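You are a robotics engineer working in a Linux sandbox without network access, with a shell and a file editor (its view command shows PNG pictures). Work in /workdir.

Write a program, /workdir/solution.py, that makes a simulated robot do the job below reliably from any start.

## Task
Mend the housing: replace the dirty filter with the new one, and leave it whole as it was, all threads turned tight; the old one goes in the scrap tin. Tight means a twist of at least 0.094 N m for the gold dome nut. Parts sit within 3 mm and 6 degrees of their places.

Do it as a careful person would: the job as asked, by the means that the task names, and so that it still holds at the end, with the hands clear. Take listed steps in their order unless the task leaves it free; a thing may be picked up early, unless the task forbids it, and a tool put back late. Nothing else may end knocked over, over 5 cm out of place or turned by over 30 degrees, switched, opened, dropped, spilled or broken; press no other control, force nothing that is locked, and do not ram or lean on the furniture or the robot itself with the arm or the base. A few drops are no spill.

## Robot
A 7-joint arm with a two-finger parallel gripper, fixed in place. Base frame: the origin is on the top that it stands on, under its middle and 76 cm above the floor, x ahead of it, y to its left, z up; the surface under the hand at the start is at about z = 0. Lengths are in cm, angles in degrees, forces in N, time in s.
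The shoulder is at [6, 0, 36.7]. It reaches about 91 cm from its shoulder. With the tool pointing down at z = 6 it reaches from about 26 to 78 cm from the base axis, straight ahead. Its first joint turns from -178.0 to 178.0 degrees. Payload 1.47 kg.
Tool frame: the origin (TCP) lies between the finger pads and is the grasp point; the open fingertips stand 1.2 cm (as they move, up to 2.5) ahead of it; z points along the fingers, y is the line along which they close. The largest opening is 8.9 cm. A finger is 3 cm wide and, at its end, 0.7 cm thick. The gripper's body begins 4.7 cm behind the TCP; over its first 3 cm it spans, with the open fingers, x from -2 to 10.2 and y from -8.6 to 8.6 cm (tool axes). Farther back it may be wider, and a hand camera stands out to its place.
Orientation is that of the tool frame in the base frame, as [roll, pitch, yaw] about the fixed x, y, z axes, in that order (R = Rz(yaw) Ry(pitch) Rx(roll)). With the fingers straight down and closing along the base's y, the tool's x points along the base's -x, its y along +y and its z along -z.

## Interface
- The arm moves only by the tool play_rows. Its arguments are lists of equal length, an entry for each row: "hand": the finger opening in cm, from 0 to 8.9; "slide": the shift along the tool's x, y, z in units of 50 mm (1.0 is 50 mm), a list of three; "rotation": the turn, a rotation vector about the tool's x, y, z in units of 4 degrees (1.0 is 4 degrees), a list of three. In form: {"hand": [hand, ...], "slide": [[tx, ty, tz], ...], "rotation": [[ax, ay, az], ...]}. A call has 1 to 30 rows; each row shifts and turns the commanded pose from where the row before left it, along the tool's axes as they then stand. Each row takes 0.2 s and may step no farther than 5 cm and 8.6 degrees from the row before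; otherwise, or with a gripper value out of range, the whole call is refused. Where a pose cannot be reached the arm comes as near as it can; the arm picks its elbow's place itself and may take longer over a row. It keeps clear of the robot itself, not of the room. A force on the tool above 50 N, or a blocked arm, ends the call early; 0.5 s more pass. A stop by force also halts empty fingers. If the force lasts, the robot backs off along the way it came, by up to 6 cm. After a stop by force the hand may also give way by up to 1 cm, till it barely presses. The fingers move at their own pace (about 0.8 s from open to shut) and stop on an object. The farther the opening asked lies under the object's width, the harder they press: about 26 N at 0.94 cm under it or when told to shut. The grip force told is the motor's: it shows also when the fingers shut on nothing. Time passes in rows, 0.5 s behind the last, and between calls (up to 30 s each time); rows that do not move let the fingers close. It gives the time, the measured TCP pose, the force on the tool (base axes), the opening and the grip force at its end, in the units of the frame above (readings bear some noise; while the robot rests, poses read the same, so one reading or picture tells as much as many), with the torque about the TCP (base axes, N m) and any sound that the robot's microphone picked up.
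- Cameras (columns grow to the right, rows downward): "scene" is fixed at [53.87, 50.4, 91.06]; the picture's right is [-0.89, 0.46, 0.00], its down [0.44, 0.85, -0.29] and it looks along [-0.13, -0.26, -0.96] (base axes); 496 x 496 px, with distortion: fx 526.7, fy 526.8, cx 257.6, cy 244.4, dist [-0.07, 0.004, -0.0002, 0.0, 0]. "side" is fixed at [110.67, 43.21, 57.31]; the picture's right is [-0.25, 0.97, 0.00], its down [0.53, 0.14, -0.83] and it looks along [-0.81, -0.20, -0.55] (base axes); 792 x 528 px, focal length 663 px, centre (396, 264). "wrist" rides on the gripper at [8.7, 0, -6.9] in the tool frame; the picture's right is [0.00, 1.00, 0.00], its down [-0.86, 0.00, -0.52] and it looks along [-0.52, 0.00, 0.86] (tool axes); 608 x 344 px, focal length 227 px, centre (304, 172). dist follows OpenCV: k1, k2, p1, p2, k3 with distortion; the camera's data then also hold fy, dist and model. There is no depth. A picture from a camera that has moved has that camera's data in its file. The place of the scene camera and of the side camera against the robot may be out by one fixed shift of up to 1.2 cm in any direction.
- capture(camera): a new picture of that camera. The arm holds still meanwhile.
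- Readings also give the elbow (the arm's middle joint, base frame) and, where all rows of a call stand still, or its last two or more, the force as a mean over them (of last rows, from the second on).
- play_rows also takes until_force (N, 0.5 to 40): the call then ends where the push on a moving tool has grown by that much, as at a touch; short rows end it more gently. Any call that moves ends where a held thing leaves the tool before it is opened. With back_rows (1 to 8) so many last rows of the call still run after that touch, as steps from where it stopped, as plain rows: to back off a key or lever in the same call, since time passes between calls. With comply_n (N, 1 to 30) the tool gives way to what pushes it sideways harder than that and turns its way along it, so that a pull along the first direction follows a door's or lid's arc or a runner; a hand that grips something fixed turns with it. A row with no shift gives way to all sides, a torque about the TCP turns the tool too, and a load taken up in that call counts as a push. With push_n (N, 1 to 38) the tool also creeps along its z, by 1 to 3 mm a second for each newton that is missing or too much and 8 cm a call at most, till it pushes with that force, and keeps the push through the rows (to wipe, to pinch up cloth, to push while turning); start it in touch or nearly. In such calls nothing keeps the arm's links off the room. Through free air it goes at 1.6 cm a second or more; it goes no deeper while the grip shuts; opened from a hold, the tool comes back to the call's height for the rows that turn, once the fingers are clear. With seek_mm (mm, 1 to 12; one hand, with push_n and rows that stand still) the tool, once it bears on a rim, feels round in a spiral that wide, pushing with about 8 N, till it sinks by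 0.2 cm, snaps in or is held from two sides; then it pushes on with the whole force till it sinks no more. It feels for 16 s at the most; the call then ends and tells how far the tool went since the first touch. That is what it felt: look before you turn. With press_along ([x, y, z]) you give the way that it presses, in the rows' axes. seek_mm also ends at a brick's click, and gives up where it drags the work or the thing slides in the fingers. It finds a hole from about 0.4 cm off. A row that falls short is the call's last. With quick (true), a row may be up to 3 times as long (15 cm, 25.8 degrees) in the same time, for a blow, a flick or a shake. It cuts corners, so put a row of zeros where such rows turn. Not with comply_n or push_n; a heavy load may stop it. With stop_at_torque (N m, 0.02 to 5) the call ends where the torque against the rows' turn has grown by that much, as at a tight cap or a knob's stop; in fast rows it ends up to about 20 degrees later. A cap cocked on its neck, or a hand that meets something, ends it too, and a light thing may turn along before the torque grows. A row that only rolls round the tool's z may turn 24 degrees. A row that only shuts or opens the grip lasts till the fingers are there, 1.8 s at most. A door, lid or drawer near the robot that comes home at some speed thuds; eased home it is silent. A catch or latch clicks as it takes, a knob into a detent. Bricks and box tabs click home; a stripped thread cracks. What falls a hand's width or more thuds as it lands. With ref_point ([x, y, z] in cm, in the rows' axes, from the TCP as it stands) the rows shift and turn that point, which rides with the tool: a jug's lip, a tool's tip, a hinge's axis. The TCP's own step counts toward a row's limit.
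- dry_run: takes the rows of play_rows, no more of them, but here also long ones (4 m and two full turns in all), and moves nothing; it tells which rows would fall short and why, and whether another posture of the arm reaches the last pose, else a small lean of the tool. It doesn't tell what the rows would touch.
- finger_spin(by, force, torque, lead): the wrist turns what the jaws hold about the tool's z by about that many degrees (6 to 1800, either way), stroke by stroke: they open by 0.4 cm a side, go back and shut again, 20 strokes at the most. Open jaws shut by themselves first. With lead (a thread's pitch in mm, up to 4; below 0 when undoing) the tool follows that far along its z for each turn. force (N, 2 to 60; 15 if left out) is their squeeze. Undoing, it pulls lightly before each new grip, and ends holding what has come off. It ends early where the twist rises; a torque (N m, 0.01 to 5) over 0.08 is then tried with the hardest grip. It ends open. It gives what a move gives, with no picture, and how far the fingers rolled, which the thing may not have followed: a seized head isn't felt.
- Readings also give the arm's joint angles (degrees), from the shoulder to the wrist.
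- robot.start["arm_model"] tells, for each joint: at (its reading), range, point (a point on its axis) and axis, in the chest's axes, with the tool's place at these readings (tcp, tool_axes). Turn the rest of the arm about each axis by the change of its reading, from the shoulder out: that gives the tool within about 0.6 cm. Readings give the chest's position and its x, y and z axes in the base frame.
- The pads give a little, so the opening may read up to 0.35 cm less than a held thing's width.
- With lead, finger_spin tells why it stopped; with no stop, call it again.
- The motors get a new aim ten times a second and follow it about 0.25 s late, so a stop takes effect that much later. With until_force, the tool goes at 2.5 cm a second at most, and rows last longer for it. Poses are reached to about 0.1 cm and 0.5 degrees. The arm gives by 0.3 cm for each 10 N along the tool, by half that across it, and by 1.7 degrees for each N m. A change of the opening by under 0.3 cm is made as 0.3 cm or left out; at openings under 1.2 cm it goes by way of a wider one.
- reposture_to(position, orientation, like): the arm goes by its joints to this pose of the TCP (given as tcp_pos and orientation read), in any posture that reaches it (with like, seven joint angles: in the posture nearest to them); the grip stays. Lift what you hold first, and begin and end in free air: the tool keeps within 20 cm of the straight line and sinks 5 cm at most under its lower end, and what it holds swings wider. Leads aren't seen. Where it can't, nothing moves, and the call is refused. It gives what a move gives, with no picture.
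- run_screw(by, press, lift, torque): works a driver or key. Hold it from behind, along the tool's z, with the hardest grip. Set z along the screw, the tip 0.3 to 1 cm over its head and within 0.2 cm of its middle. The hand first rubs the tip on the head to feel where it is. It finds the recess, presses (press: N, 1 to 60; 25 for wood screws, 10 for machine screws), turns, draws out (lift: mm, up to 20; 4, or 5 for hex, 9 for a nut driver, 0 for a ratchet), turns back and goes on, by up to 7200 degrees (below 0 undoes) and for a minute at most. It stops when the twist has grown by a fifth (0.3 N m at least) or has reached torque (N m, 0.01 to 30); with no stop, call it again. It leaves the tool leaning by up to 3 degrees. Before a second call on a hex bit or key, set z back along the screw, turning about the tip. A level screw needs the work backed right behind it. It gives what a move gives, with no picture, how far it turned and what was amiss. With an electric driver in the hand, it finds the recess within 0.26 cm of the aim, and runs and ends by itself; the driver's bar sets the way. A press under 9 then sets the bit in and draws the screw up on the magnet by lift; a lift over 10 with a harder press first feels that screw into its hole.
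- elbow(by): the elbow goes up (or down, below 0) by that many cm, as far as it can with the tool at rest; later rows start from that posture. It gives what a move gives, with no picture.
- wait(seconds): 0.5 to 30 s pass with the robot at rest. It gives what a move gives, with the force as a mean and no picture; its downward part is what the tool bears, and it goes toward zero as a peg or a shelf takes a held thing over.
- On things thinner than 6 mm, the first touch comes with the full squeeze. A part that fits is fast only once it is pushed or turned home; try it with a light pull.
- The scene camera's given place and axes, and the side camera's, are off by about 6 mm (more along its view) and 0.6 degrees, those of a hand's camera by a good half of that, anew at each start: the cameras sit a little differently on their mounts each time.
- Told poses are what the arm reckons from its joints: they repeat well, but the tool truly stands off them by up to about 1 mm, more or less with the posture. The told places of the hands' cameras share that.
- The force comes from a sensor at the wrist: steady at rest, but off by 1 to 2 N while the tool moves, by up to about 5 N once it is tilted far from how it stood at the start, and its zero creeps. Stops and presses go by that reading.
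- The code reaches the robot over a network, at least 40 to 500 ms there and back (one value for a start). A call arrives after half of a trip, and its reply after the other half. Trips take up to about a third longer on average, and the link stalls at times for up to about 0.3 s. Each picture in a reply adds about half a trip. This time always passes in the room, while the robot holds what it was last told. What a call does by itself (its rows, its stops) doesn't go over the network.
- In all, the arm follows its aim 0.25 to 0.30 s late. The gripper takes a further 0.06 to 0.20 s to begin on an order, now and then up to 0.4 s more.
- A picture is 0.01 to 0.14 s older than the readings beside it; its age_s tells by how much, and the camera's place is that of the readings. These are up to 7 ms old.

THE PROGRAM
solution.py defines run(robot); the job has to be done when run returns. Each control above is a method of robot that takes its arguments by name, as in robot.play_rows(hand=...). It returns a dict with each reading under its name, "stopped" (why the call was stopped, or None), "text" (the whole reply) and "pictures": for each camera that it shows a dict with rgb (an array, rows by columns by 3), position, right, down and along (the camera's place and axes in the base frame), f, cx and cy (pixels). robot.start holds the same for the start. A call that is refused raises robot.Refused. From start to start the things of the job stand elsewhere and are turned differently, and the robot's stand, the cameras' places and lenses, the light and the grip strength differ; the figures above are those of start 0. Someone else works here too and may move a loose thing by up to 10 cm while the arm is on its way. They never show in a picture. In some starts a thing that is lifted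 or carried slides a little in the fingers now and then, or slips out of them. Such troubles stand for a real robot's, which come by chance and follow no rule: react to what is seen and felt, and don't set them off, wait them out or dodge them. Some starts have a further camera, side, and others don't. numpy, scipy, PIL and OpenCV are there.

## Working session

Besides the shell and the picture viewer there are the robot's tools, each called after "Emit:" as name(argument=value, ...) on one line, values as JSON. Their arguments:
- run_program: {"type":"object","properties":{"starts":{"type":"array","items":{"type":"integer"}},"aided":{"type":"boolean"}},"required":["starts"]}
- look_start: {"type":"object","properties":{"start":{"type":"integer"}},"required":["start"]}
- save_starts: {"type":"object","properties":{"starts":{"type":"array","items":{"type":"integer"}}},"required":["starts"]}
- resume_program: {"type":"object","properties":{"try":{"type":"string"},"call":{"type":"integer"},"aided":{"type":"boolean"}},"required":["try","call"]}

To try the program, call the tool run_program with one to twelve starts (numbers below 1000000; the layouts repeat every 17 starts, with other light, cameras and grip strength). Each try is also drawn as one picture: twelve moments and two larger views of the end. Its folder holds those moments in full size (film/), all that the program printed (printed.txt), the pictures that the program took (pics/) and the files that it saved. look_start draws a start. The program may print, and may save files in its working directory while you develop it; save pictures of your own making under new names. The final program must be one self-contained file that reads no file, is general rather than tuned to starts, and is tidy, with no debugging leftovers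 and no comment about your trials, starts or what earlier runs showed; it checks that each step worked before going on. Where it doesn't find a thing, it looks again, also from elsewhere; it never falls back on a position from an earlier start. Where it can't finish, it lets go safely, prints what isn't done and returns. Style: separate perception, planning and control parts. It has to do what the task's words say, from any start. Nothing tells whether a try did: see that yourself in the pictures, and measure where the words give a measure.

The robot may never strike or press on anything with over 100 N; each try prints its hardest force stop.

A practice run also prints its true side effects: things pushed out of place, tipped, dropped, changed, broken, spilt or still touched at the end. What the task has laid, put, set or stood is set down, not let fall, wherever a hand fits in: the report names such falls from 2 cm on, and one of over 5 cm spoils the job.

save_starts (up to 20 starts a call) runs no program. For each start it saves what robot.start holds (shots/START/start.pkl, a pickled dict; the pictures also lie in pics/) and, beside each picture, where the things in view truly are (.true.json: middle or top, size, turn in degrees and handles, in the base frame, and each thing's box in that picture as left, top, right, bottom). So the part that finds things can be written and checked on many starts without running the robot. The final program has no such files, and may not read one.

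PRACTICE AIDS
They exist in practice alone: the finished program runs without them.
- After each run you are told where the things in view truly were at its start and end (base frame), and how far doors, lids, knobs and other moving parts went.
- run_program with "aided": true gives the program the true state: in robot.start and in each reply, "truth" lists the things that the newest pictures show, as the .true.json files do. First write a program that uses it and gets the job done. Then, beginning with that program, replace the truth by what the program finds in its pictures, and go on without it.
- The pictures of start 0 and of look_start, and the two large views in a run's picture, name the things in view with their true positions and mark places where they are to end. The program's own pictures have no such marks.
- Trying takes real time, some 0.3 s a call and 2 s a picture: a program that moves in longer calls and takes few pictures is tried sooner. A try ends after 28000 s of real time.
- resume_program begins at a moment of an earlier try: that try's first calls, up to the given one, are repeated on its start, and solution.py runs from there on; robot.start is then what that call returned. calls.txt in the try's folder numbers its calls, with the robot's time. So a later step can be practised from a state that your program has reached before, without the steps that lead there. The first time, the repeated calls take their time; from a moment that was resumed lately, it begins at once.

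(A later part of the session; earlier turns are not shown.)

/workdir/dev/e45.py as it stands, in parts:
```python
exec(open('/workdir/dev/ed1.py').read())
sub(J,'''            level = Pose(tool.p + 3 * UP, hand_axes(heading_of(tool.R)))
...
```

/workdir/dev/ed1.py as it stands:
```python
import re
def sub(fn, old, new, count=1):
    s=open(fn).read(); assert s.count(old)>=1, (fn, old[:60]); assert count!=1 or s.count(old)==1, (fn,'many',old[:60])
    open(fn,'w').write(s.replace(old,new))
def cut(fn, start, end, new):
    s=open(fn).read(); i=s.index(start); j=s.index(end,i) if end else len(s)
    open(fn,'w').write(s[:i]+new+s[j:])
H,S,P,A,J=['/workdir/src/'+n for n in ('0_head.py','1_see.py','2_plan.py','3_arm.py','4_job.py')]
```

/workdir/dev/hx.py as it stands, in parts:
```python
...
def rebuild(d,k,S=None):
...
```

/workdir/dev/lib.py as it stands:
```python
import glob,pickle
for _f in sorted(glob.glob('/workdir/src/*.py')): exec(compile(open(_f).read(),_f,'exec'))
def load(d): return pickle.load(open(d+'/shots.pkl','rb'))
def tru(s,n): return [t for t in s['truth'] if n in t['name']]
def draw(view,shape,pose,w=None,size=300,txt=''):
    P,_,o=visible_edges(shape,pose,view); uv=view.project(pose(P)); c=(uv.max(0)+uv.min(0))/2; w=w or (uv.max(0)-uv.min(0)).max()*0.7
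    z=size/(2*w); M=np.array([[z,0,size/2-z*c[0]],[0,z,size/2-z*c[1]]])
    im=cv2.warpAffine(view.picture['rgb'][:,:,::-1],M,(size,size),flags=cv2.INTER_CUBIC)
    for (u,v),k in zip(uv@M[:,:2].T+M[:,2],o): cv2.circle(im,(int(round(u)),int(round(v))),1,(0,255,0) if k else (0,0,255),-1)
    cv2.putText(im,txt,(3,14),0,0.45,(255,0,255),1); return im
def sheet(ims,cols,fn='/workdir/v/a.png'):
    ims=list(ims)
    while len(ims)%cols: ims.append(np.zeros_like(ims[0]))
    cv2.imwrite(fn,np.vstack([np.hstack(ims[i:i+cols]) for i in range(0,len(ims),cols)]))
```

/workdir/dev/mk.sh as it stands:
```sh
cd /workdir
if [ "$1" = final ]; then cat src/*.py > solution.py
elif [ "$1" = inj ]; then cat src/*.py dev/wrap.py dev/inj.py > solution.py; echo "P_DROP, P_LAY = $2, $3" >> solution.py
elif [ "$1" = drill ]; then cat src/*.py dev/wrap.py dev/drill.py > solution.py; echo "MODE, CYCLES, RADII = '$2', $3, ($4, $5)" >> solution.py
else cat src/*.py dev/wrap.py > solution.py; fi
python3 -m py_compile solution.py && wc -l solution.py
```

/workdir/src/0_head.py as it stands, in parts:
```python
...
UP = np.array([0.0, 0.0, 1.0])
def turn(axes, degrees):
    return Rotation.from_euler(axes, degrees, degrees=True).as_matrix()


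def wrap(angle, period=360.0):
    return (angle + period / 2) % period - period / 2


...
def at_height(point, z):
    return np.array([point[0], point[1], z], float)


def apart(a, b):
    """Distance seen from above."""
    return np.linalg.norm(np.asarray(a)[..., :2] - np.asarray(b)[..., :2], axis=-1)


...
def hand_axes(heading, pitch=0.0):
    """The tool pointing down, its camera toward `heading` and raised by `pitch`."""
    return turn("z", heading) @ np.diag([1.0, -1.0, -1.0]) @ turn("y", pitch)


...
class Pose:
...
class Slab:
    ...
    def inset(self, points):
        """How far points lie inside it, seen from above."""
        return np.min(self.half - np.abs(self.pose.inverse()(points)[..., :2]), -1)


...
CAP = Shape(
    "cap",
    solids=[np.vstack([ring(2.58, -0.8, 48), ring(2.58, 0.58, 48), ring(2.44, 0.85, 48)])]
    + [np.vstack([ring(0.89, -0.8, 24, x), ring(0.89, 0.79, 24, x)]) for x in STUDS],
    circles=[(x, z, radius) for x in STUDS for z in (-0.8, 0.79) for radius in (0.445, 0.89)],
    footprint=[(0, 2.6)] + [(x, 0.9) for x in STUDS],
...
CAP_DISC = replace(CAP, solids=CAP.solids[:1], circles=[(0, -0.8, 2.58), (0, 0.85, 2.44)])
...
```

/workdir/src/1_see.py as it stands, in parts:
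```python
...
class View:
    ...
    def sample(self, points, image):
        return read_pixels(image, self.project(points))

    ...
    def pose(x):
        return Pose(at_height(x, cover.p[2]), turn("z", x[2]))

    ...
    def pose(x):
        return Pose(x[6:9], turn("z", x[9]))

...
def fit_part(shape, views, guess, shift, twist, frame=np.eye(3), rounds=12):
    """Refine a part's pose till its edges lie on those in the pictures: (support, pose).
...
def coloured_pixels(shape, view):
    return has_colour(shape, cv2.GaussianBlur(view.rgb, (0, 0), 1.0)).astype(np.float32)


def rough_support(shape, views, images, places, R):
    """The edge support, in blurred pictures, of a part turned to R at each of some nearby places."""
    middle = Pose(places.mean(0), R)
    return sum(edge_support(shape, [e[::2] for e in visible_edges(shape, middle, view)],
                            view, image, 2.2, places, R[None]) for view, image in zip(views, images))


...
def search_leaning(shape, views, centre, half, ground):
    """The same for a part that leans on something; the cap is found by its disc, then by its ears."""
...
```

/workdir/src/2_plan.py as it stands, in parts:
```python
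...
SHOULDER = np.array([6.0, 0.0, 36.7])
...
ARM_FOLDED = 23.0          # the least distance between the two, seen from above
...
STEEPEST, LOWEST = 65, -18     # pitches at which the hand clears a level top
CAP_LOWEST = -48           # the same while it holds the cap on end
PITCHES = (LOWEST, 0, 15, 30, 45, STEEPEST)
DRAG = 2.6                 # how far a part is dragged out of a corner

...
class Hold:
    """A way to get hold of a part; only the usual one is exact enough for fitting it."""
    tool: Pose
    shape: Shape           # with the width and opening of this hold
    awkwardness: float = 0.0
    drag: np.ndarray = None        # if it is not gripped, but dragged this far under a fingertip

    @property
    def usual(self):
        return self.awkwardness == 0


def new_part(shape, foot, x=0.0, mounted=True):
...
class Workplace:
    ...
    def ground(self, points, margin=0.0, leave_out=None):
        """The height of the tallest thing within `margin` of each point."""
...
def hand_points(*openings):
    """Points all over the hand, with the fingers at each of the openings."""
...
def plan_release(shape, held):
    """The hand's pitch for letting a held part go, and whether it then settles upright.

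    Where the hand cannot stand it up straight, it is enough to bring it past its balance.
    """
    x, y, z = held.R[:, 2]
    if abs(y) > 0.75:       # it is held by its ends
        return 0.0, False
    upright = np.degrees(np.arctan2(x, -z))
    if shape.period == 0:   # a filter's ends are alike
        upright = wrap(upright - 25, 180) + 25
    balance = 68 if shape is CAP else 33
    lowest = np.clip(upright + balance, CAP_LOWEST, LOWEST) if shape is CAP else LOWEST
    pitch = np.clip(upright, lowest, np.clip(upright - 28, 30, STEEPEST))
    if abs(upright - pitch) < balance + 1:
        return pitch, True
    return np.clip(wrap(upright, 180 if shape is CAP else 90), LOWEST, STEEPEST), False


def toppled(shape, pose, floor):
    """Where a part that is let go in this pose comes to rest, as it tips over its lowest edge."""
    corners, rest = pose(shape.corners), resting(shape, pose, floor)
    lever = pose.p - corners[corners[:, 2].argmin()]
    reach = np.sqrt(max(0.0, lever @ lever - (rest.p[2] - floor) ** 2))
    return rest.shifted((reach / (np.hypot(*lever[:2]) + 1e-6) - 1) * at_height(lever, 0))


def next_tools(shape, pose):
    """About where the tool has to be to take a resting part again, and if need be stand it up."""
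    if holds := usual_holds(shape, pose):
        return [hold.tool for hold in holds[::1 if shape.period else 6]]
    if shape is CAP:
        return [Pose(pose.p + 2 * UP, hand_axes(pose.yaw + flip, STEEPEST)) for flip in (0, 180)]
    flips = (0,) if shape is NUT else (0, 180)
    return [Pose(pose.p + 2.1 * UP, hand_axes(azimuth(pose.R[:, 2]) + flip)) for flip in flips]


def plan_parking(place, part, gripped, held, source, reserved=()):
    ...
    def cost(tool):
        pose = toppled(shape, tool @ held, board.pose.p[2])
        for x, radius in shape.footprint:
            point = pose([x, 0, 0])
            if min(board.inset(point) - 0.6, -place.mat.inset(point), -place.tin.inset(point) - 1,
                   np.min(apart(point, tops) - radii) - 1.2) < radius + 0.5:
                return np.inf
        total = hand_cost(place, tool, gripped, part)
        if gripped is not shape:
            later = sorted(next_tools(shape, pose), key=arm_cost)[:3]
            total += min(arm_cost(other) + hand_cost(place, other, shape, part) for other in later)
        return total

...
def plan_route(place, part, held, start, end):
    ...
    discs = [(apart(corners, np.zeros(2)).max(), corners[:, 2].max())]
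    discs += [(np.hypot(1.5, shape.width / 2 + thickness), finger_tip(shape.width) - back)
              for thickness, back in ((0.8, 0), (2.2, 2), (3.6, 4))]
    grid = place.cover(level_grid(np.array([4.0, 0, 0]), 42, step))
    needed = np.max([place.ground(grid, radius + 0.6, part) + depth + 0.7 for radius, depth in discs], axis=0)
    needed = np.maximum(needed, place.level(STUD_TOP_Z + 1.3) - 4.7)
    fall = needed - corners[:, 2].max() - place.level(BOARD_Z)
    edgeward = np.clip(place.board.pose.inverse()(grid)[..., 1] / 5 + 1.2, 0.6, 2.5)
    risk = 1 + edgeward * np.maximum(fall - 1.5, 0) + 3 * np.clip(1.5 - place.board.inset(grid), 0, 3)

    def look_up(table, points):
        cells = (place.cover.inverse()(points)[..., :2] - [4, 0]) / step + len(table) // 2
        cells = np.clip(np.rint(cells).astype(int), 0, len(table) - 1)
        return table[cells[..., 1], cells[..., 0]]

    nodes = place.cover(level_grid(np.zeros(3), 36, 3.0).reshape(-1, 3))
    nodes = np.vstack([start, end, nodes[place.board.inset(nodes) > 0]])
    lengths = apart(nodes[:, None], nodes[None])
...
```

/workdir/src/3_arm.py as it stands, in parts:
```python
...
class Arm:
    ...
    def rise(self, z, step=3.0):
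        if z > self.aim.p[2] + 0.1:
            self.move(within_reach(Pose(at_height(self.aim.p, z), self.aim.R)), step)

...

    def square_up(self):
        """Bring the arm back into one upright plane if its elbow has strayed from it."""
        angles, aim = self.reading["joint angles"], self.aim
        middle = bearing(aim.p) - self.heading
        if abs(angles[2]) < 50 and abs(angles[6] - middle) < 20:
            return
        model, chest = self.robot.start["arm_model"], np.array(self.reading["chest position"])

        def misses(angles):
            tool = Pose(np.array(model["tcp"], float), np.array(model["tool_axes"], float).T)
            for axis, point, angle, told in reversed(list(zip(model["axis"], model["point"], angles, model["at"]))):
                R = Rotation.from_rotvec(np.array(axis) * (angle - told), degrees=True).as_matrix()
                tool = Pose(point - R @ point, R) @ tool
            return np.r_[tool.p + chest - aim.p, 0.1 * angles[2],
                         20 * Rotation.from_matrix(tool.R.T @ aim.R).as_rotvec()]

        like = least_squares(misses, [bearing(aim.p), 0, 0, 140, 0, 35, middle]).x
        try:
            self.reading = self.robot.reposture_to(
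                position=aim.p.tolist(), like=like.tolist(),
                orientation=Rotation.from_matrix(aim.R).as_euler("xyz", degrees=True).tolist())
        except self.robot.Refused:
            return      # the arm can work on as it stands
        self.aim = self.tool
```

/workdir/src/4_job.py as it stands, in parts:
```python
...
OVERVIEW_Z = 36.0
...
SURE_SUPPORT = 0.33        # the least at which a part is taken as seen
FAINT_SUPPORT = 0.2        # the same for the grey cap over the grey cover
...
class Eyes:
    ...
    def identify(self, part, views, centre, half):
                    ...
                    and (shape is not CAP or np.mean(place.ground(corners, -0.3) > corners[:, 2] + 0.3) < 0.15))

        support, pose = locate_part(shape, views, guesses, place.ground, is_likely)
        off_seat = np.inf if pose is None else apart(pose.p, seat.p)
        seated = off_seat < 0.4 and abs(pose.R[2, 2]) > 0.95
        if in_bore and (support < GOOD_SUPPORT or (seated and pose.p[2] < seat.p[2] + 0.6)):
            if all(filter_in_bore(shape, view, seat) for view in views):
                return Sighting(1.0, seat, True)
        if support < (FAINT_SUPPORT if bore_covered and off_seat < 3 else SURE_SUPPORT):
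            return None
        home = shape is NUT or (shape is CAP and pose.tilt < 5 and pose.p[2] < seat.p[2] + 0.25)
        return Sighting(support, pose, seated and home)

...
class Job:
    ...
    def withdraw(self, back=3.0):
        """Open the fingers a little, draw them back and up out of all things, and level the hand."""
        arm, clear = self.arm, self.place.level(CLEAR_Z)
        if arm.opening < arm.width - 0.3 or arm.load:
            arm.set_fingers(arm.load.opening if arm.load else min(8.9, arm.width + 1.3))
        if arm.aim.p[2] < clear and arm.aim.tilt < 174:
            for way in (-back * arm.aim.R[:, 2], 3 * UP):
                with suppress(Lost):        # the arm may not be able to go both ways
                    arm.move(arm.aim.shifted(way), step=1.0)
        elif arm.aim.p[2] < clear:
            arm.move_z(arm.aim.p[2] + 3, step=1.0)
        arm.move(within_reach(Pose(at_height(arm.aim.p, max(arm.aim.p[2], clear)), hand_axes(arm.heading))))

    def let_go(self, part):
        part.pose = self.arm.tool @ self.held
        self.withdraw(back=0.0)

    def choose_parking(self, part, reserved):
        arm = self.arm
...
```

```bash
cd /workdir && cat > dev/t34.py <<'EOF'
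exec(open('/workdir/dev/hx.py').read())
d,k='035_start5',38
job,S,V=rebuild('runs/'+d,k); pl=job.place; cap=job.cap; cap.mounted=False; cap.pose=None
t=tru(S[k],'cap')[0]; ims=[]
views=[V(k+i) for i in range(3)]
s,p=max([fit_part(CAP,views,Pose(np.array(t['centre']),turn('xz',[r,126])),(.3,.3,.3),(9,9,9)) for r in (62,-62)],key=lambda f:f[0])
print(round(s,2),p.p.round(2),p.tilt,fit_part(CAP_DISC,views,p,(.1,.1,.1),(3,3,3))[0],[float(pl.ground(p.p+[a,b,0]).round(1)) for a in (-.2,.2) for b in (-.2,.2)])
_bd=best_distinct
def best_distinct(found,keep,*a):
    r=_bd(found,60,*a); sc={id(q):s for s,q in found}
    print([(i,round(sc[id(q)],2),round(float(np.linalg.norm(q.p-p.p)),1),round(abs(q.R[:,2]@p.R[:,2]),2)) for i,q in enumerate(r) if i%15==0 or np.linalg.norm(q.p-p.p)<1.5]); return r[:keep]
search_leaning(CAP,views,at_height(S[k]['tcp']['tcp_pos'],2.7),13,pl.ground)
images = [cv2.GaussianBlur(view.colour, (0, 0), 1.8) for view in views]
print(rough_support(CAP_DISC,views,images,p.p[None],p.R), [float(v.sample(p.p[None,None],cv2.blur(coloured_pixels(CAP,v),(15,15)))[0,0]) for v in views])
sheet([draw(v,CAP,p,size=260) for v in views],3)
EOF
python3 dev/t34.py
```

```text
0.31 [44.76 19.74  6.55] 61.405049838652765 0.3322122395038605 [5.7, 2.7, 5.7, 2.7]
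[(0, np.float32(0.54), 0.1, np.float64(0.98)), (7, np.float32(0.45), 1.0, np.float64(0.83)), (13, np.float32(0.41), 1.0, np.float64(0.1)), (15, np.float32(0.41), 2.0, np.float64(0.88)), (23, np.float32(0.38), 0.1, np.float64(0.43)), (25, np.float32(0.38), 0.1, np.float64(0.48)), (26, np.float32(0.38), 0.1, np.float64(0.83)), (30, np.float32(0.37), 8.1, np.float64(0.74)), (35, np.float32(0.36), 0.5, np.float64(0.84)), (38, np.float32(0.36), 0.9, np.float64(0.43)), (40, np.float32(0.36), 0.1, np.float64(0.9)), (44, np.float32(0.35), 0.1, np.float64(0.85)), (45, np.float32(0.35), 0.1, np.float64(0.71))]
[0.77670705] [1.0, 1.0, 1.0]
```

```bash
cd /workdir && cat > dev/e46.py <<'EOF'
exec(open('/workdir/dev/ed1.py').read())
sub(J,'''        if support < (FAINT_SUPPORT if bore_covered and off_seat < 3 else SURE_SUPPORT):
            return None
''','''        least = SURE_SUPPORT - 0.07 * (shape is CAP and len(views) > 2)
        if support < (FAINT_SUPPORT if bore_covered and off_seat < 3 else least):
            return None
''')
sub(P,'''    risk = 1 + edgeward * np.maximum(fall - 1.5, 0) + 3 * np.clip(1.5 - place.board.inset(grid), 0, 3)
''','''    risk = (1 + edgeward * np.maximum(fall - 1.5, 0) + 3 * np.clip(1.5 - place.board.inset(grid), 0, 3)
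            + 5 * np.clip(ARM_FOLDED + 4 - apart(grid, SHOULDER), 0, 5))
''')
sub(A,'''    def square_up(self):''','''    @property
    def wrist_is_flipped(self):
        return abs(self.reading["joint angles"][4]) > 100

    def square_up(self):''')
sub(A,'if abs(angles[2]) < 50 and abs(angles[6] - middle) < 20:','if abs(angles[2]) < 50 and abs(angles[6] - middle) < 20 and not self.wrist_is_flipped:')
sub(J,'''hand_axes(arm.heading))))

    def let_go''','''hand_axes(arm.heading))))
        if arm.wrist_is_flipped:
            with suppress(Lost):
                arm.rise(OVERVIEW_Z)
            arm.square_up()

    def let_go''')
sub(P,'''CAP_LOWEST = -48           # the same while it holds the cap on end
PITCHES = (LOWEST, 0, 15, 30, 45, STEEPEST)
''','''PITCHES = (LOWEST, 0, 15, 30, 45, 55, STEEPEST)
''')
cut(P,'''    balance = 68 if shape is CAP else 33''','''def toppled(''','''    balance = 71 if shape is CAP else 33
    pitch = np.clip(upright, LOWEST, np.clip(upright - 28, 30, STEEPEST))
    if abs(upright - pitch) < balance + 1:
        return pitch, True
    if shape is CAP and upright < 0:        # on end it raises the hand, which can then lean farther
        heights = hand_axes(0, upright + balance)[2]
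        if np.min(hand_points(shape.width) @ heights) > np.min(held(shape.corners) @ heights):
            return upright + balance, True
    return np.clip(wrap(upright, 180 if shape is CAP else 90), LOWEST, STEEPEST), False


''')
sub(P,'''        return [Pose(pose.p + 2 * UP, hand_axes(pose.yaw + flip, STEEPEST)) for flip in (0, 180)]
''','''        axes = [hand_axes(pose.yaw + spin, 50) for spin in (-20, 0, 20, 160, 180, 200)]
        return [Pose(pose.p + 0.6 * UP - 2.5 * R[:, 2], R) for R in axes]
''')
sub(P,'sorted(next_tools(shape, pose), key=arm_cost)[:3]','sorted(next_tools(shape, pose), key=arm_cost)[:4]')
EOF
python3 dev/e46.py && python3 dev/t36.py
```

```text
[array([34.6, 27.9,  2. ]), array([41.3, 27.8,  2. ]), array([41. ,  9.8,  2.1]), array([40.9, 18.8,  4.9]), array([31.2, 11.2,  3.2])]
(31, 24) 105 158 awk44 arm33 hand2 w1.78 h-75 r0 p45 J164 held[1.6 0.  4.8] rel-64
(31, 24) 60 158 awk35 arm48 hand1 w5.2 h-98 r0 p65 J169 held[-0.9  0.   1.7] rel-44
(31, 24) 135 158 awk44 arm35 hand0 w1.78 h-45 r0 p45 J165 held[1.6 0.  4.8] rel-64
(25, 26) 90 158 awk35 arm47 hand0 w5.2 h-68 r0 p65 J169 held[-0.9 -0.   1.7] rel-44
(25, 26) 135 158 awk35 arm47 hand0 w5.2 h-67 r0 p65 J169 held[-0.9  0.   1.7] rel-44
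(25, 26) 45 158 awk34 arm69 hand1 w5.2 h-113 r0 p65 J176 held[-0.9  0.   1.5] rel-44
(25, 20) 90 158 awk35 arm58 hand0 w5.2 h-68 r0 p65 J172 held[-0.9 -0.   1.7] rel-44
(58, 13) 0 158 awk44 arm106 hand0 w1.78 h-180 r0 p45 J170 held[1.6 0.  4.8] rel-64
(58, 13) 45 158 awk44 arm62 hand111 w1.78 h-135 r0 p45 J159 held[1.6 0.  4.8] rel-64
(41, 28.5) 0 158 awk44 arm26 hand5 w1.78 h-180 r0 p45 J162 held[ 1.6 -0.   4.8] rel-64
(48, 28.5) 0 158 awk44 arm35 hand7 w1.78 h-180 r0 p45 J157 held[1.6 0.  4.8] rel-64
(30, 15) 0 158 awk40 arm73 hand219 w1.78 h-160 r0 p45 J178 held[3.3 1.2 4.4] rel-64
(30, 20) 0 158 awk34 arm62 hand1 w5.2 h-22 r-0 p65 J174 held[-0.9 -0.   1.5] rel-44
[26.7 22.   5.8] h150 r-0 p-44 0.20598210697206104 0.0
```

```bash
cd /workdir && sh dev/mk.sh drill cap 3 0.5 4.0
```

```text
2026 solution.py
```

Emit:
run_program(starts=[5,10,12,7], aided=true)

```text
start 5: the program ran to its end; ended at 1203 s after 598 calls; force stops 0; side effects: none; picture: runs/036_start5/film.png
truly, at the start (base frame, cm): new filter middle [31.2, 11.2, 3.2], turned 100.0 degrees; filter housing cap middle [41.2, 19.0, 6.6], turned 180.0 degrees; gold dome nut middle [44.8, 19.0, 8.2], turned 180.0 degrees; gold dome nut middle [37.6, 19.0, 8.2], turned 180.0 degrees; scrap top [64.3, 24.0, 1.6], turned 180.0 degrees; filter leaflet middle [44.0, -4.0, 13.3], turned 180.0 degrees; main bearing ring middle [47.6, -28.2, 12.6], turned to 0.0 degrees (shut 0.0, open 360.0); crankshaft middle [47.6, -28.2, 12.3], turned 180.0 degrees; connecting rod middle [43.9, -29.1, 9.1], turned to 0.0 degrees (shut 0.0, open 360.0); flywheel rotor middle [47.6, -28.2, 2.6], turned 180.0 degrees; cylinder head middle [64.3, -26.7, 4.6], turned 177.0 degrees; engine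 side cover middle [47.4, 19.0, 4.9], turned 180.0 degrees; clutch bolt middle [41.4, -38.1, 4.4], turned -170.0 degrees; clutch bolt middle [37.8, -38.7, 4.4], turned -170.0 degrees; worn clutch spring middle [41.4, -38.1, 2.9], turned -170.0 degrees; crumpled paper wrapper middle [56.3, -35.1, 1.2], its own corners [[59.1, -33.4, 1.6], [53.5, -33.1, 0.6], [53.5, -36.6, 0.9], [58.7, -37.0, 2.2]], 66% lying open
truly, at the end (base frame, cm): new filter middle [31.2, 11.2, 3.2], turned 100.0 degrees; filter housing cap middle [25.6, 25.2, 2.0], turned 60.0 degrees; gold dome nut middle [41.2, 28.0, 2.0], turned 120.0 degrees; gold dome nut middle [34.7, 27.9, 2.0], turned 150.0 degrees; dirty filter middle [40.9, 18.9, 5.0], turned 178.0 degrees; scrap top [64.3, 24.0, 1.6], turned 180.0 degrees; filter parts board middle [44.0, 20.0, 0.7], turned 180.0 degrees; engine side cover middle [47.2, 19.0, 4.9], turned 180.0 degrees; filter leaflet middle [44.0, -4.0, 13.3], turned 180.0 degrees; scrap tin middle [64.3, 24.0, 2.7], turned 180.0 degrees
truly, parts that move: main bearing ring turns from 0 (shut) to 360 (open) degrees: 0 at the start, 0 to 0 on the way, 0 at the end; connecting rod turns from 0 (shut) to 360 (open) degrees: 0 at the start, 0 to 0 on the way, 0 at the end; lifter bearing ring turns from 0 (shut) to 360 (open) degrees: 0 at the start, 0 to 0 on the way, 0 at the end
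#0 call 209 drop from [-0.6 -0.6  8.8] -> ['[-2.3 -8.4 -0.4] t175']
Beginning again, as -.
   hold cap at [-2.4 -8.5 -0.7] t180 awk46 c6 w5.2 h44 r-0 p0 
   hold cap at [-11.4   7.6  -0.7] t180 awk44 c0 w1.78 h-45 r0 p45 
Beginning again, as the cap slipped out of the fingers.
   hold cap at [-7.9 10.8  1.1] t90 awk38 c0 w5.2 h120 r-39 p0 
#1 call 354 drop from [1.4 1.4 8.8] -> ['[1.3 7.4 0.8] t159']
Beginning again, as -.
   hold cap at [1.2 7.5 0.6] t163 awk65 c5 w1.78 h163 r-17 p-18 
   hold cap at [-11.3   7.5  -0.7] t180 awk39 c1 w5.2 h-51 r0 p65 
   hold cap at [-15.2  13.3  -1.1] t19 awk29 c0 w5.2 h26 r-16 p0 
#2 call 505 drop from [ 0.1 -2.4  8.7] -> ['[-0.4 -9.1 -0.5] t175']
Beginning again, as -.
   hold cap at [-0.5 -9.2 -0.7] t180 awk46 c8 w5.2 h129 r0 p0 
   hold cap at [-11.5   6.4  -0.7] t180 awk44 c0 w1.78 h-74 r0 p45 
drill done

start 10: the program ran to its end; ended at 1358 s after 632 calls; force stops 0; side effects: of new is still touched; picture: runs/036_start10/film.png
truly, at the start (base frame, cm): new filter middle [34.6, 9.6, 3.2], turned -133.0 degrees; filter housing cap middle [46.2, 4.0, 6.6], turned 180.0 degrees; gold dome nut middle [49.8, 4.0, 8.2], turned 180.0 degrees; gold dome nut middle [42.6, 4.0, 8.2], turned 180.0 degrees; scrap top [69.3, 9.0, 1.6], turned 180.0 degrees; filter leaflet middle [46.7, -18.8, 13.3], turned 179.0 degrees; main bearing ring middle [52.6, -43.2, 12.6], turned to 0.0 degrees (shut 0.0, open 360.0); connecting rod middle [48.9, -44.1, 9.1], turned to 0.0 degrees (shut 0.0, open 360.0); crankshaft middle [52.6, -43.2, 12.3], turned 180.0 degrees; lower bearing ring middle [52.6, -43.2, 5.6], turned to 0.0 degrees (shut 0.0, open 360.0); flywheel rotor middle [52.6, -43.2, 2.6], turned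 180.0 degrees; clutch bolt middle [42.8, -53.7, 4.4], turned -170.0 degrees; clutch bolt middle [46.4, -53.1, 4.4], turned -170.0 degrees; lifter bearing ring middle [44.9, -55.2, 4.7], turned to 0.0 degrees (shut 0.0, open 360.0); clutch lifter plate middle [44.8, -55.2, 4.7], turned -170.0 degrees; worn clutch spring middle [42.8, -53.7, 2.9], turned -170.0 degrees
truly, at the end (base frame, cm): new filter middle [34.8, 10.9, 3.2], turned -132.0 degrees; filter housing cap middle [35.9, -0.2, 2.0], turned -45.0 degrees; gold dome nut middle [65.9, -1.5, 2.0], turned -90.0 degrees; gold dome nut middle [38.6, 12.8, 2.0], turned -60.0 degrees; dirty filter middle [46.1, 4.2, 5.0], turned 179.0 degrees; scrap top [69.3, 9.0, 1.6], turned 180.0 degrees; filter parts board middle [49.0, 5.0, 0.7], turned 180.0 degrees; engine side cover middle [52.3, 4.0, 4.9], turned 180.0 degrees; filter leaflet middle [46.7, -18.8, 13.3], turned 179.0 degrees; scrap tin middle [69.3, 9.0, 2.7], turned 180.0 degrees
truly, parts that move: main bearing ring turns from 0 (shut) to 360 (open) degrees: 0 at the start, 0 to 0 on the way, 0 at the end; connecting rod turns from 0 (shut) to 360 (open) degrees: 0 at the start, 0 to 0 on the way, 0 at the end; lower bearing ring turns from 0 (shut) to 360 (open) degrees: 0 at the start, 0 to 0 on the way, 0 at the end; lifter bearing ring turns from 0 (shut) to 360 (open) degrees: 0 at the start, 0 to 0 on the way, 0 at the end
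#0 call 221 drop from [-2.4 -2.4  8.8] -> ['[-1.8 -3.3  2.6] t58']
Beginning again, as -.
   hold cap at [-1.8 -3.3  2.6] t57 awk28 c6 w5.2 h74 r2 p0 
#1 call 302 drop from [ 2.7 -1.8  8.7] -> ['[ 4.6 -9.6 -0.6] t175']
Beginning again, as -.
   hold cap at [ 4.6 -9.7 -0.7] t180 awk46 c0 w5.2 h76 r-0 p0 
   hold cap at [-10.3  -4.3  -0.7] t180 awk126 c0 w5.2 h1 r0 p0 
   hold cap at [-10.   -4.4  -0.7] t180 awk206 c0 w5.2 h0 r0 p0 
   hold cap at [-10.1  -4.3  -0.7] t180 awk44 c153 w1.78 h-65 r0 p45 
Beginning again, as the hand met something.
   hold cap at [-10.   -4.3  -0.7] t180 awk286 c0 w5.2 h0 r0 p0 
   hold cap at [-10.2  -4.3  -0.7] t180 awk38 c130 w5.2 h-67 r0 p55 
Beginning again, as the hand met something.
   hold cap at [-10.2  -4.3  -0.7] t180 awk44 c154 w1.78 h-65 r0 p45 
Beginning again, as the hand met something.
   hold cap at [-10.2  -4.3  -0.7] t180 awk38 c130 w5.2 h-67 r0 p55 
Beginning again, as the hand met something.
   hold cap at [-10.2  -4.3  -0.7] t180 awk44 c154 w1.78 h-65 r0 p45 
Beginning again, as the hand met something.
   hold cap at [-10.2  -4.3  -0.7] t180 awk38 c130 w5.2 h-67 r0 p55 
Beginning again, as the hand met something.
   hold cap at [-10.2  -4.3  -0.7] t180 awk34 c236 w5.2 h-67 r0 p65 
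Beginning again, as the hand met something.
   hold cap at [-10.2  -4.3  -0.7] t180 awk44 c154 w1.78 h-65 r0 p45 
Beginning again, as the hand met something.
   hold cap at [-10.2  -4.3  -0.7] t180 awk38 c130 w5.2 h-67 r0 p55 
Beginning again, as the hand met something.
FAILED the cap is not in its place after 14 attempts

start 12: the program ran to its end; ended at 830 s after 357 calls; force stops 0; side effects: none; picture: runs/036_start12/film.png
truly, at the start (base frame, cm): new filter middle [35.0, 31.8, 3.2], turned 7.0 degrees; filter housing cap middle [51.2, 29.0, 6.6], turned 180.0 degrees; gold dome nut middle [54.8, 29.0, 8.2], turned -180.0 degrees; gold dome nut middle [47.6, 29.0, 8.2], turned -180.0 degrees; scrap top [74.3, 34.0, 1.6], turned 180.0 degrees; filter leaflet middle [52.8, 6.9, 13.3], turned 179.0 degrees; main bearing ring middle [57.6, -18.2, 12.6], turned to 0.0 degrees (shut 0.0, open 360.0); engine side cover middle [57.4, 29.0, 4.9], turned -180.0 degrees; crankshaft middle [57.6, -18.2, 12.3], turned 180.0 degrees; connecting rod middle [53.9, -19.1, 9.1], turned to 0.0 degrees (shut 0.0, open 360.0); filter parts board middle [54.0, 30.0, 0.7], turned 180.0 degrees; flywheel rotor middle [57.6, -18.2, 2.6], turned 180.0 degrees; cylinder head middle [74.3, -16.7, 4.6], turned 177.0 degrees; scrap tin middle [74.3, 34.0, 2.7], turned 180.0 degrees; clutch bolt middle [51.4, -28.1, 4.4], turned -170.0 degrees; clutch bolt middle [47.8, -28.7, 4.4], turned -170.0 degrees
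truly, at the end (base frame, cm): new filter middle [35.0, 31.9, 3.2], turned 7.0 degrees; filter housing cap middle [46.7, 28.8, 6.6], turned 56.0 degrees; gold dome nut middle [43.4, 37.9, 2.0], turned 90.0 degrees; gold dome nut middle [41.8, 32.8, 2.0], turned 10.0 degrees; dirty filter middle [51.0, 29.0, 5.0], turned 180.0 degrees; scrap top [74.3, 34.1, 1.6], turned 180.0 degrees; engine side cover middle [57.3, 29.1, 4.9], turned 180.0 degrees; scrap tin middle [74.3, 34.1, 2.7], turned 180.0 degrees; filter leaflet middle [52.8, 6.9, 13.3], turned 179.0 degrees; filter parts board middle [54.0, 30.1, 0.7], turned 180.0 degrees
truly, parts that move: main bearing ring turns from 0 (shut) to 360 (open) degrees: 0 at the start, 0 to 0 on the way, 0 at the end; connecting rod turns from 0 (shut) to 360 (open) degrees: 0 at the start, 0 to 0 on the way, 0 at the end
#0 call 216 drop from [0.6 1.  8.9] -> ['[-4.4  6.5 -0.5] t180']
Beginning again, as -.
   hold cap at [-4.5  6.5 -0.5] t180 awk55 c5 w1.78 h49 r-0 p0 
   hold cap at [-10.1  -5.6  -0.7] t180 awk44 c0 w1.78 h-50 r0 p45 
#1 call 327 drop from [-3.7 -0.3  8.8] -> ['[-4.2 -0.3  3.9] t63']
Beginning again, as -.
FAILED the cap is nowhere to be seen

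start 7: the program ran to its end; ended at 642 s after 391 calls; force stops 0; side effects: of cap is still touched; picture: runs/036_start7/film.png
truly, at the start (base frame, cm): new filter middle [32.4, 10.4, 3.2], turned -13.0 degrees; filter housing cap middle [41.2, 19.0, 6.6], turned 180.0 degrees; gold dome nut middle [44.8, 19.0, 8.2], turned 180.0 degrees; gold dome nut middle [37.6, 19.0, 8.2], turned 180.0 degrees; scrap top [64.3, 24.0, 1.6], turned 180.0 degrees; engine side cover middle [47.4, 19.0, 4.9], turned 180.0 degrees; filter parts board middle [44.0, 20.0, 0.7], turned 180.0 degrees; scrap tin middle [64.3, 24.0, 2.7], turned 180.0 degrees; filter leaflet middle [40.6, -3.7, 13.3], turned 179.0 degrees
truly, at the end (base frame, cm): new filter middle [32.4, 10.4, 3.2], turned -13.0 degrees; filter housing cap middle [41.2, 19.1, 6.6], turned -107.0 degrees; gold dome nut middle [41.2, 27.8, 2.0], turned 0.0 degrees; gold dome nut middle [34.7, 27.9, 2.0], turned 150.0 degrees; scrap top [64.3, 24.0, 1.6], turned 180.0 degrees; filter parts board middle [44.0, 20.0, 0.7], turned 180.0 degrees; engine side cover middle [47.2, 19.0, 4.9], turned 180.0 degrees; filter leaflet middle [40.6, -3.7, 13.3], turned 179.0 degrees; scrap tin middle [64.3, 24.0, 2.7], turned 180.0 degrees
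#0 call 212 drop from [-1.   0.5  8.8] -> ['[ 0.1 -0.1  3.9] t0']
Beginning again, as -.
Beginning again, as the hand met something.
Beginning again, as the hand met something.
Beginning again, as the hand met something.
Beginning again, as the hand met something.
Beginning again, as the hand met something.
Beginning again, as the hand met something.
Beginning again, as the hand met something.
Beginning again, as the hand met something.
Beginning again, as the hand met something.
Beginning again, as the hand met something.
Beginning again, as the hand met something.
Beginning again, as the hand met something.
Beginning again, as the hand met something.
FAILED the cap is not in its place after 14 attempts
```

```bash
cd /workdir && sed -n '/INJ 1/,$p' runs/036_start12/log.txt | grep "PIC\|fit cap 3 0.[1-9]" | sed -E 's/new [^;]*;//; s/; nut.*//' | cut -c1-110 | awk '/PIC/ || $4>0.2' | head -16; sed -i "s/d,k='035_start5',38/import sys; d,k,yw=sys.argv[1],int(sys.argv[2]),float(sys.argv[3])/; s/\[r,126\]/[r,yw]/" dev/t34.py
```

```text
332 PIC 28 _drill>transfer>recover>check_bench>look  cap [46.7, 28.8, 6.6] y56 t63 
336 PIC 29 fer>recover>find>search_closely>look_at>look  cap [46.7, 28.8, 6.6] y56 t63 
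338 PIC 30 fer>recover>find>search_closely>look_at>look  cap [46.7, 28.8, 6.6] y56 t63 
340 PIC 31 fer>recover>find>search_closely>look_at>look  cap [46.7, 28.8, 6.6] y56 t63 
   fit cap 3 0.26 [53.52 22.71  1.98] y -91.8 t 64.8 from [53.19 22.81  2.27]
   fit cap 3 0.26 [53.51 35.59  2.08] y 114.9 t 71.8 from [53.59 35.61  2.27]
   fit cap 3 0.26 [53.5  35.6   2.29] y 107.3 t 107.3 from [53.59 35.21  2.27]
   fit cap 3 0.22 [53.39 23.69  1.75] y 170.4 t 15.2 from [52.89 23.41  2.17]
   fit cap 3 0.22 [53.55 22.73  1.97] y -68.1 t 64.3 from [53.52 22.71  1.98]
   fit cap 3 0.22 [52.89 22.81  3.64] y 161.3 t 107.5 from [52.81 23.09  3.72]
   fit cap 3 0.24 [53.5  35.51  2.83] y 96.5 t 108.3 from [53.5  35.6   2.29]
   fit cap 3 0.21 [52.94 23.03  3.54] y 79.2 t 106.6 from [52.89 22.81  4.14]
   fit cap 3 0.22 [52.69 22.79  3.76] y 167.4 t 109.5 from [52.89 22.81  4.14]
   fit cap 3 0.21 [52.45 23.09  4.15] y 167.6 t 104.4 from [52.89 22.81  4.14]
   fit cap 3 0.21 [52.98 22.85  3.71] y 159.7 t 107.0 from [52.89 22.81  4.14]
342 PIC 32 fer>recover>find>search_closely>look_at>look  cap [46.7, 28.8, 6.6] y56 t63 
```

```bash
cd /workdir && python3 dev/t34.py 036_start12 29 56
```

```text
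0.11 [46.45 28.47  6.77] 60.817092246725956 0.08523738384246826 [2.8, 2.8, 2.8, 5.8]
[(0, np.float32(0.76), 10.6, np.float64(0.47)), (15, np.float32(0.42), 9.4, np.float64(0.2)), (30, np.float32(0.36), 1.9, np.float64(0.69)), (45, np.float32(0.34), 8.5, np.float64(0.54))]
[0.13278134] [0.2364930659532547, 0.776805579662323, 0.0]
```

View /workdir/v/a.png

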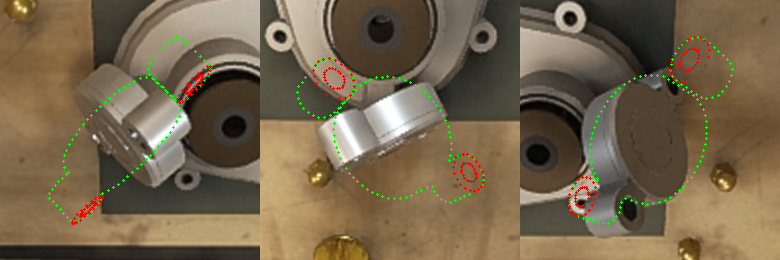

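```bash
cd /workdir && ls && ls src dev && wc -l src/* && cat dev/mk.sh && cat dev/ed1.py
```

```text
__pycache__
dev
pics
runs
shots
solution.py
src
start0
v
dev:
ba.py
base.py
diff.py
drill.py
e.py
e1.py
e10.py
e11.py
e12.py
e13.py
e2.py
e20.py
e22.py
e3.py
e4.py
e40.py
e41.py
e42.py
e43.py
e44.py
e45.py
e46.py
e5.py
e6.py
e7.py
e8.py
e9.py
ed1.py
ev.sh
hx.py
inj.py
lg.sh
lib.py
mk.sh
pre.py
sh.sh
sheet.py
src_021
src_024
src_026
src_028
st.py
t1.py
t10.py
t11.py
t12.py
t13.py
t2.py
t20.py
t21.py
t22.py
t23.py
t24.py
t25.py
t26.py
t27.py
t28.py
t29.py
t3.py
t30.py
t31.py
t32.py
t33.py
t34.py
t35.py
t36.py
t4.py
t5.py
t6.py
t7.py
t8.py
t9.py
tq.py
unused.py
vis.py
wrap.py

src:
0_head.py
1_see.py
2_plan.py
3_arm.py
4_job.py
  183 src/0_head.py
  438 src/1_see.py
  456 src/2_plan.py
  205 src/3_arm.py
  661 src/4_job.py
 1943 total
cd /workdir
if [ "$1" = final ]; then cat src/*.py > solution.py
elif [ "$1" = inj ]; then cat src/*.py dev/wrap.py dev/inj.py > solution.py; echo "P_DROP, P_LAY = $2, $3" >> solution.py
elif [ "$1" = drill ]; then cat src/*.py dev/wrap.py dev/drill.py > solution.py; echo "MODE, CYCLES, RADII = '$2', $3, ($4, $5)" >> solution.py
else cat src/*.py dev/wrap.py > solution.py; fi
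python3 -m py_compile solution.py && wc -l solution.py
import re
def sub(fn, old, new, count=1):
    s=open(fn).read(); assert s.count(old)>=1, (fn, old[:60]); assert count!=1 or s.count(old)==1, (fn,'many',old[:60])
    open(fn,'w').write(s.replace(old,new))
def cut(fn, start, end, new):
    s=open(fn).read(); i=s.index(start); j=s.index(end,i) if end else len(s)
    open(fn,'w').write(s[:i]+new+s[j:])
H,S,P,A,J=['/workdir/src/'+n for n in ('0_head.py','1_see.py','2_plan.py','3_arm.py','4_job.py')]
```

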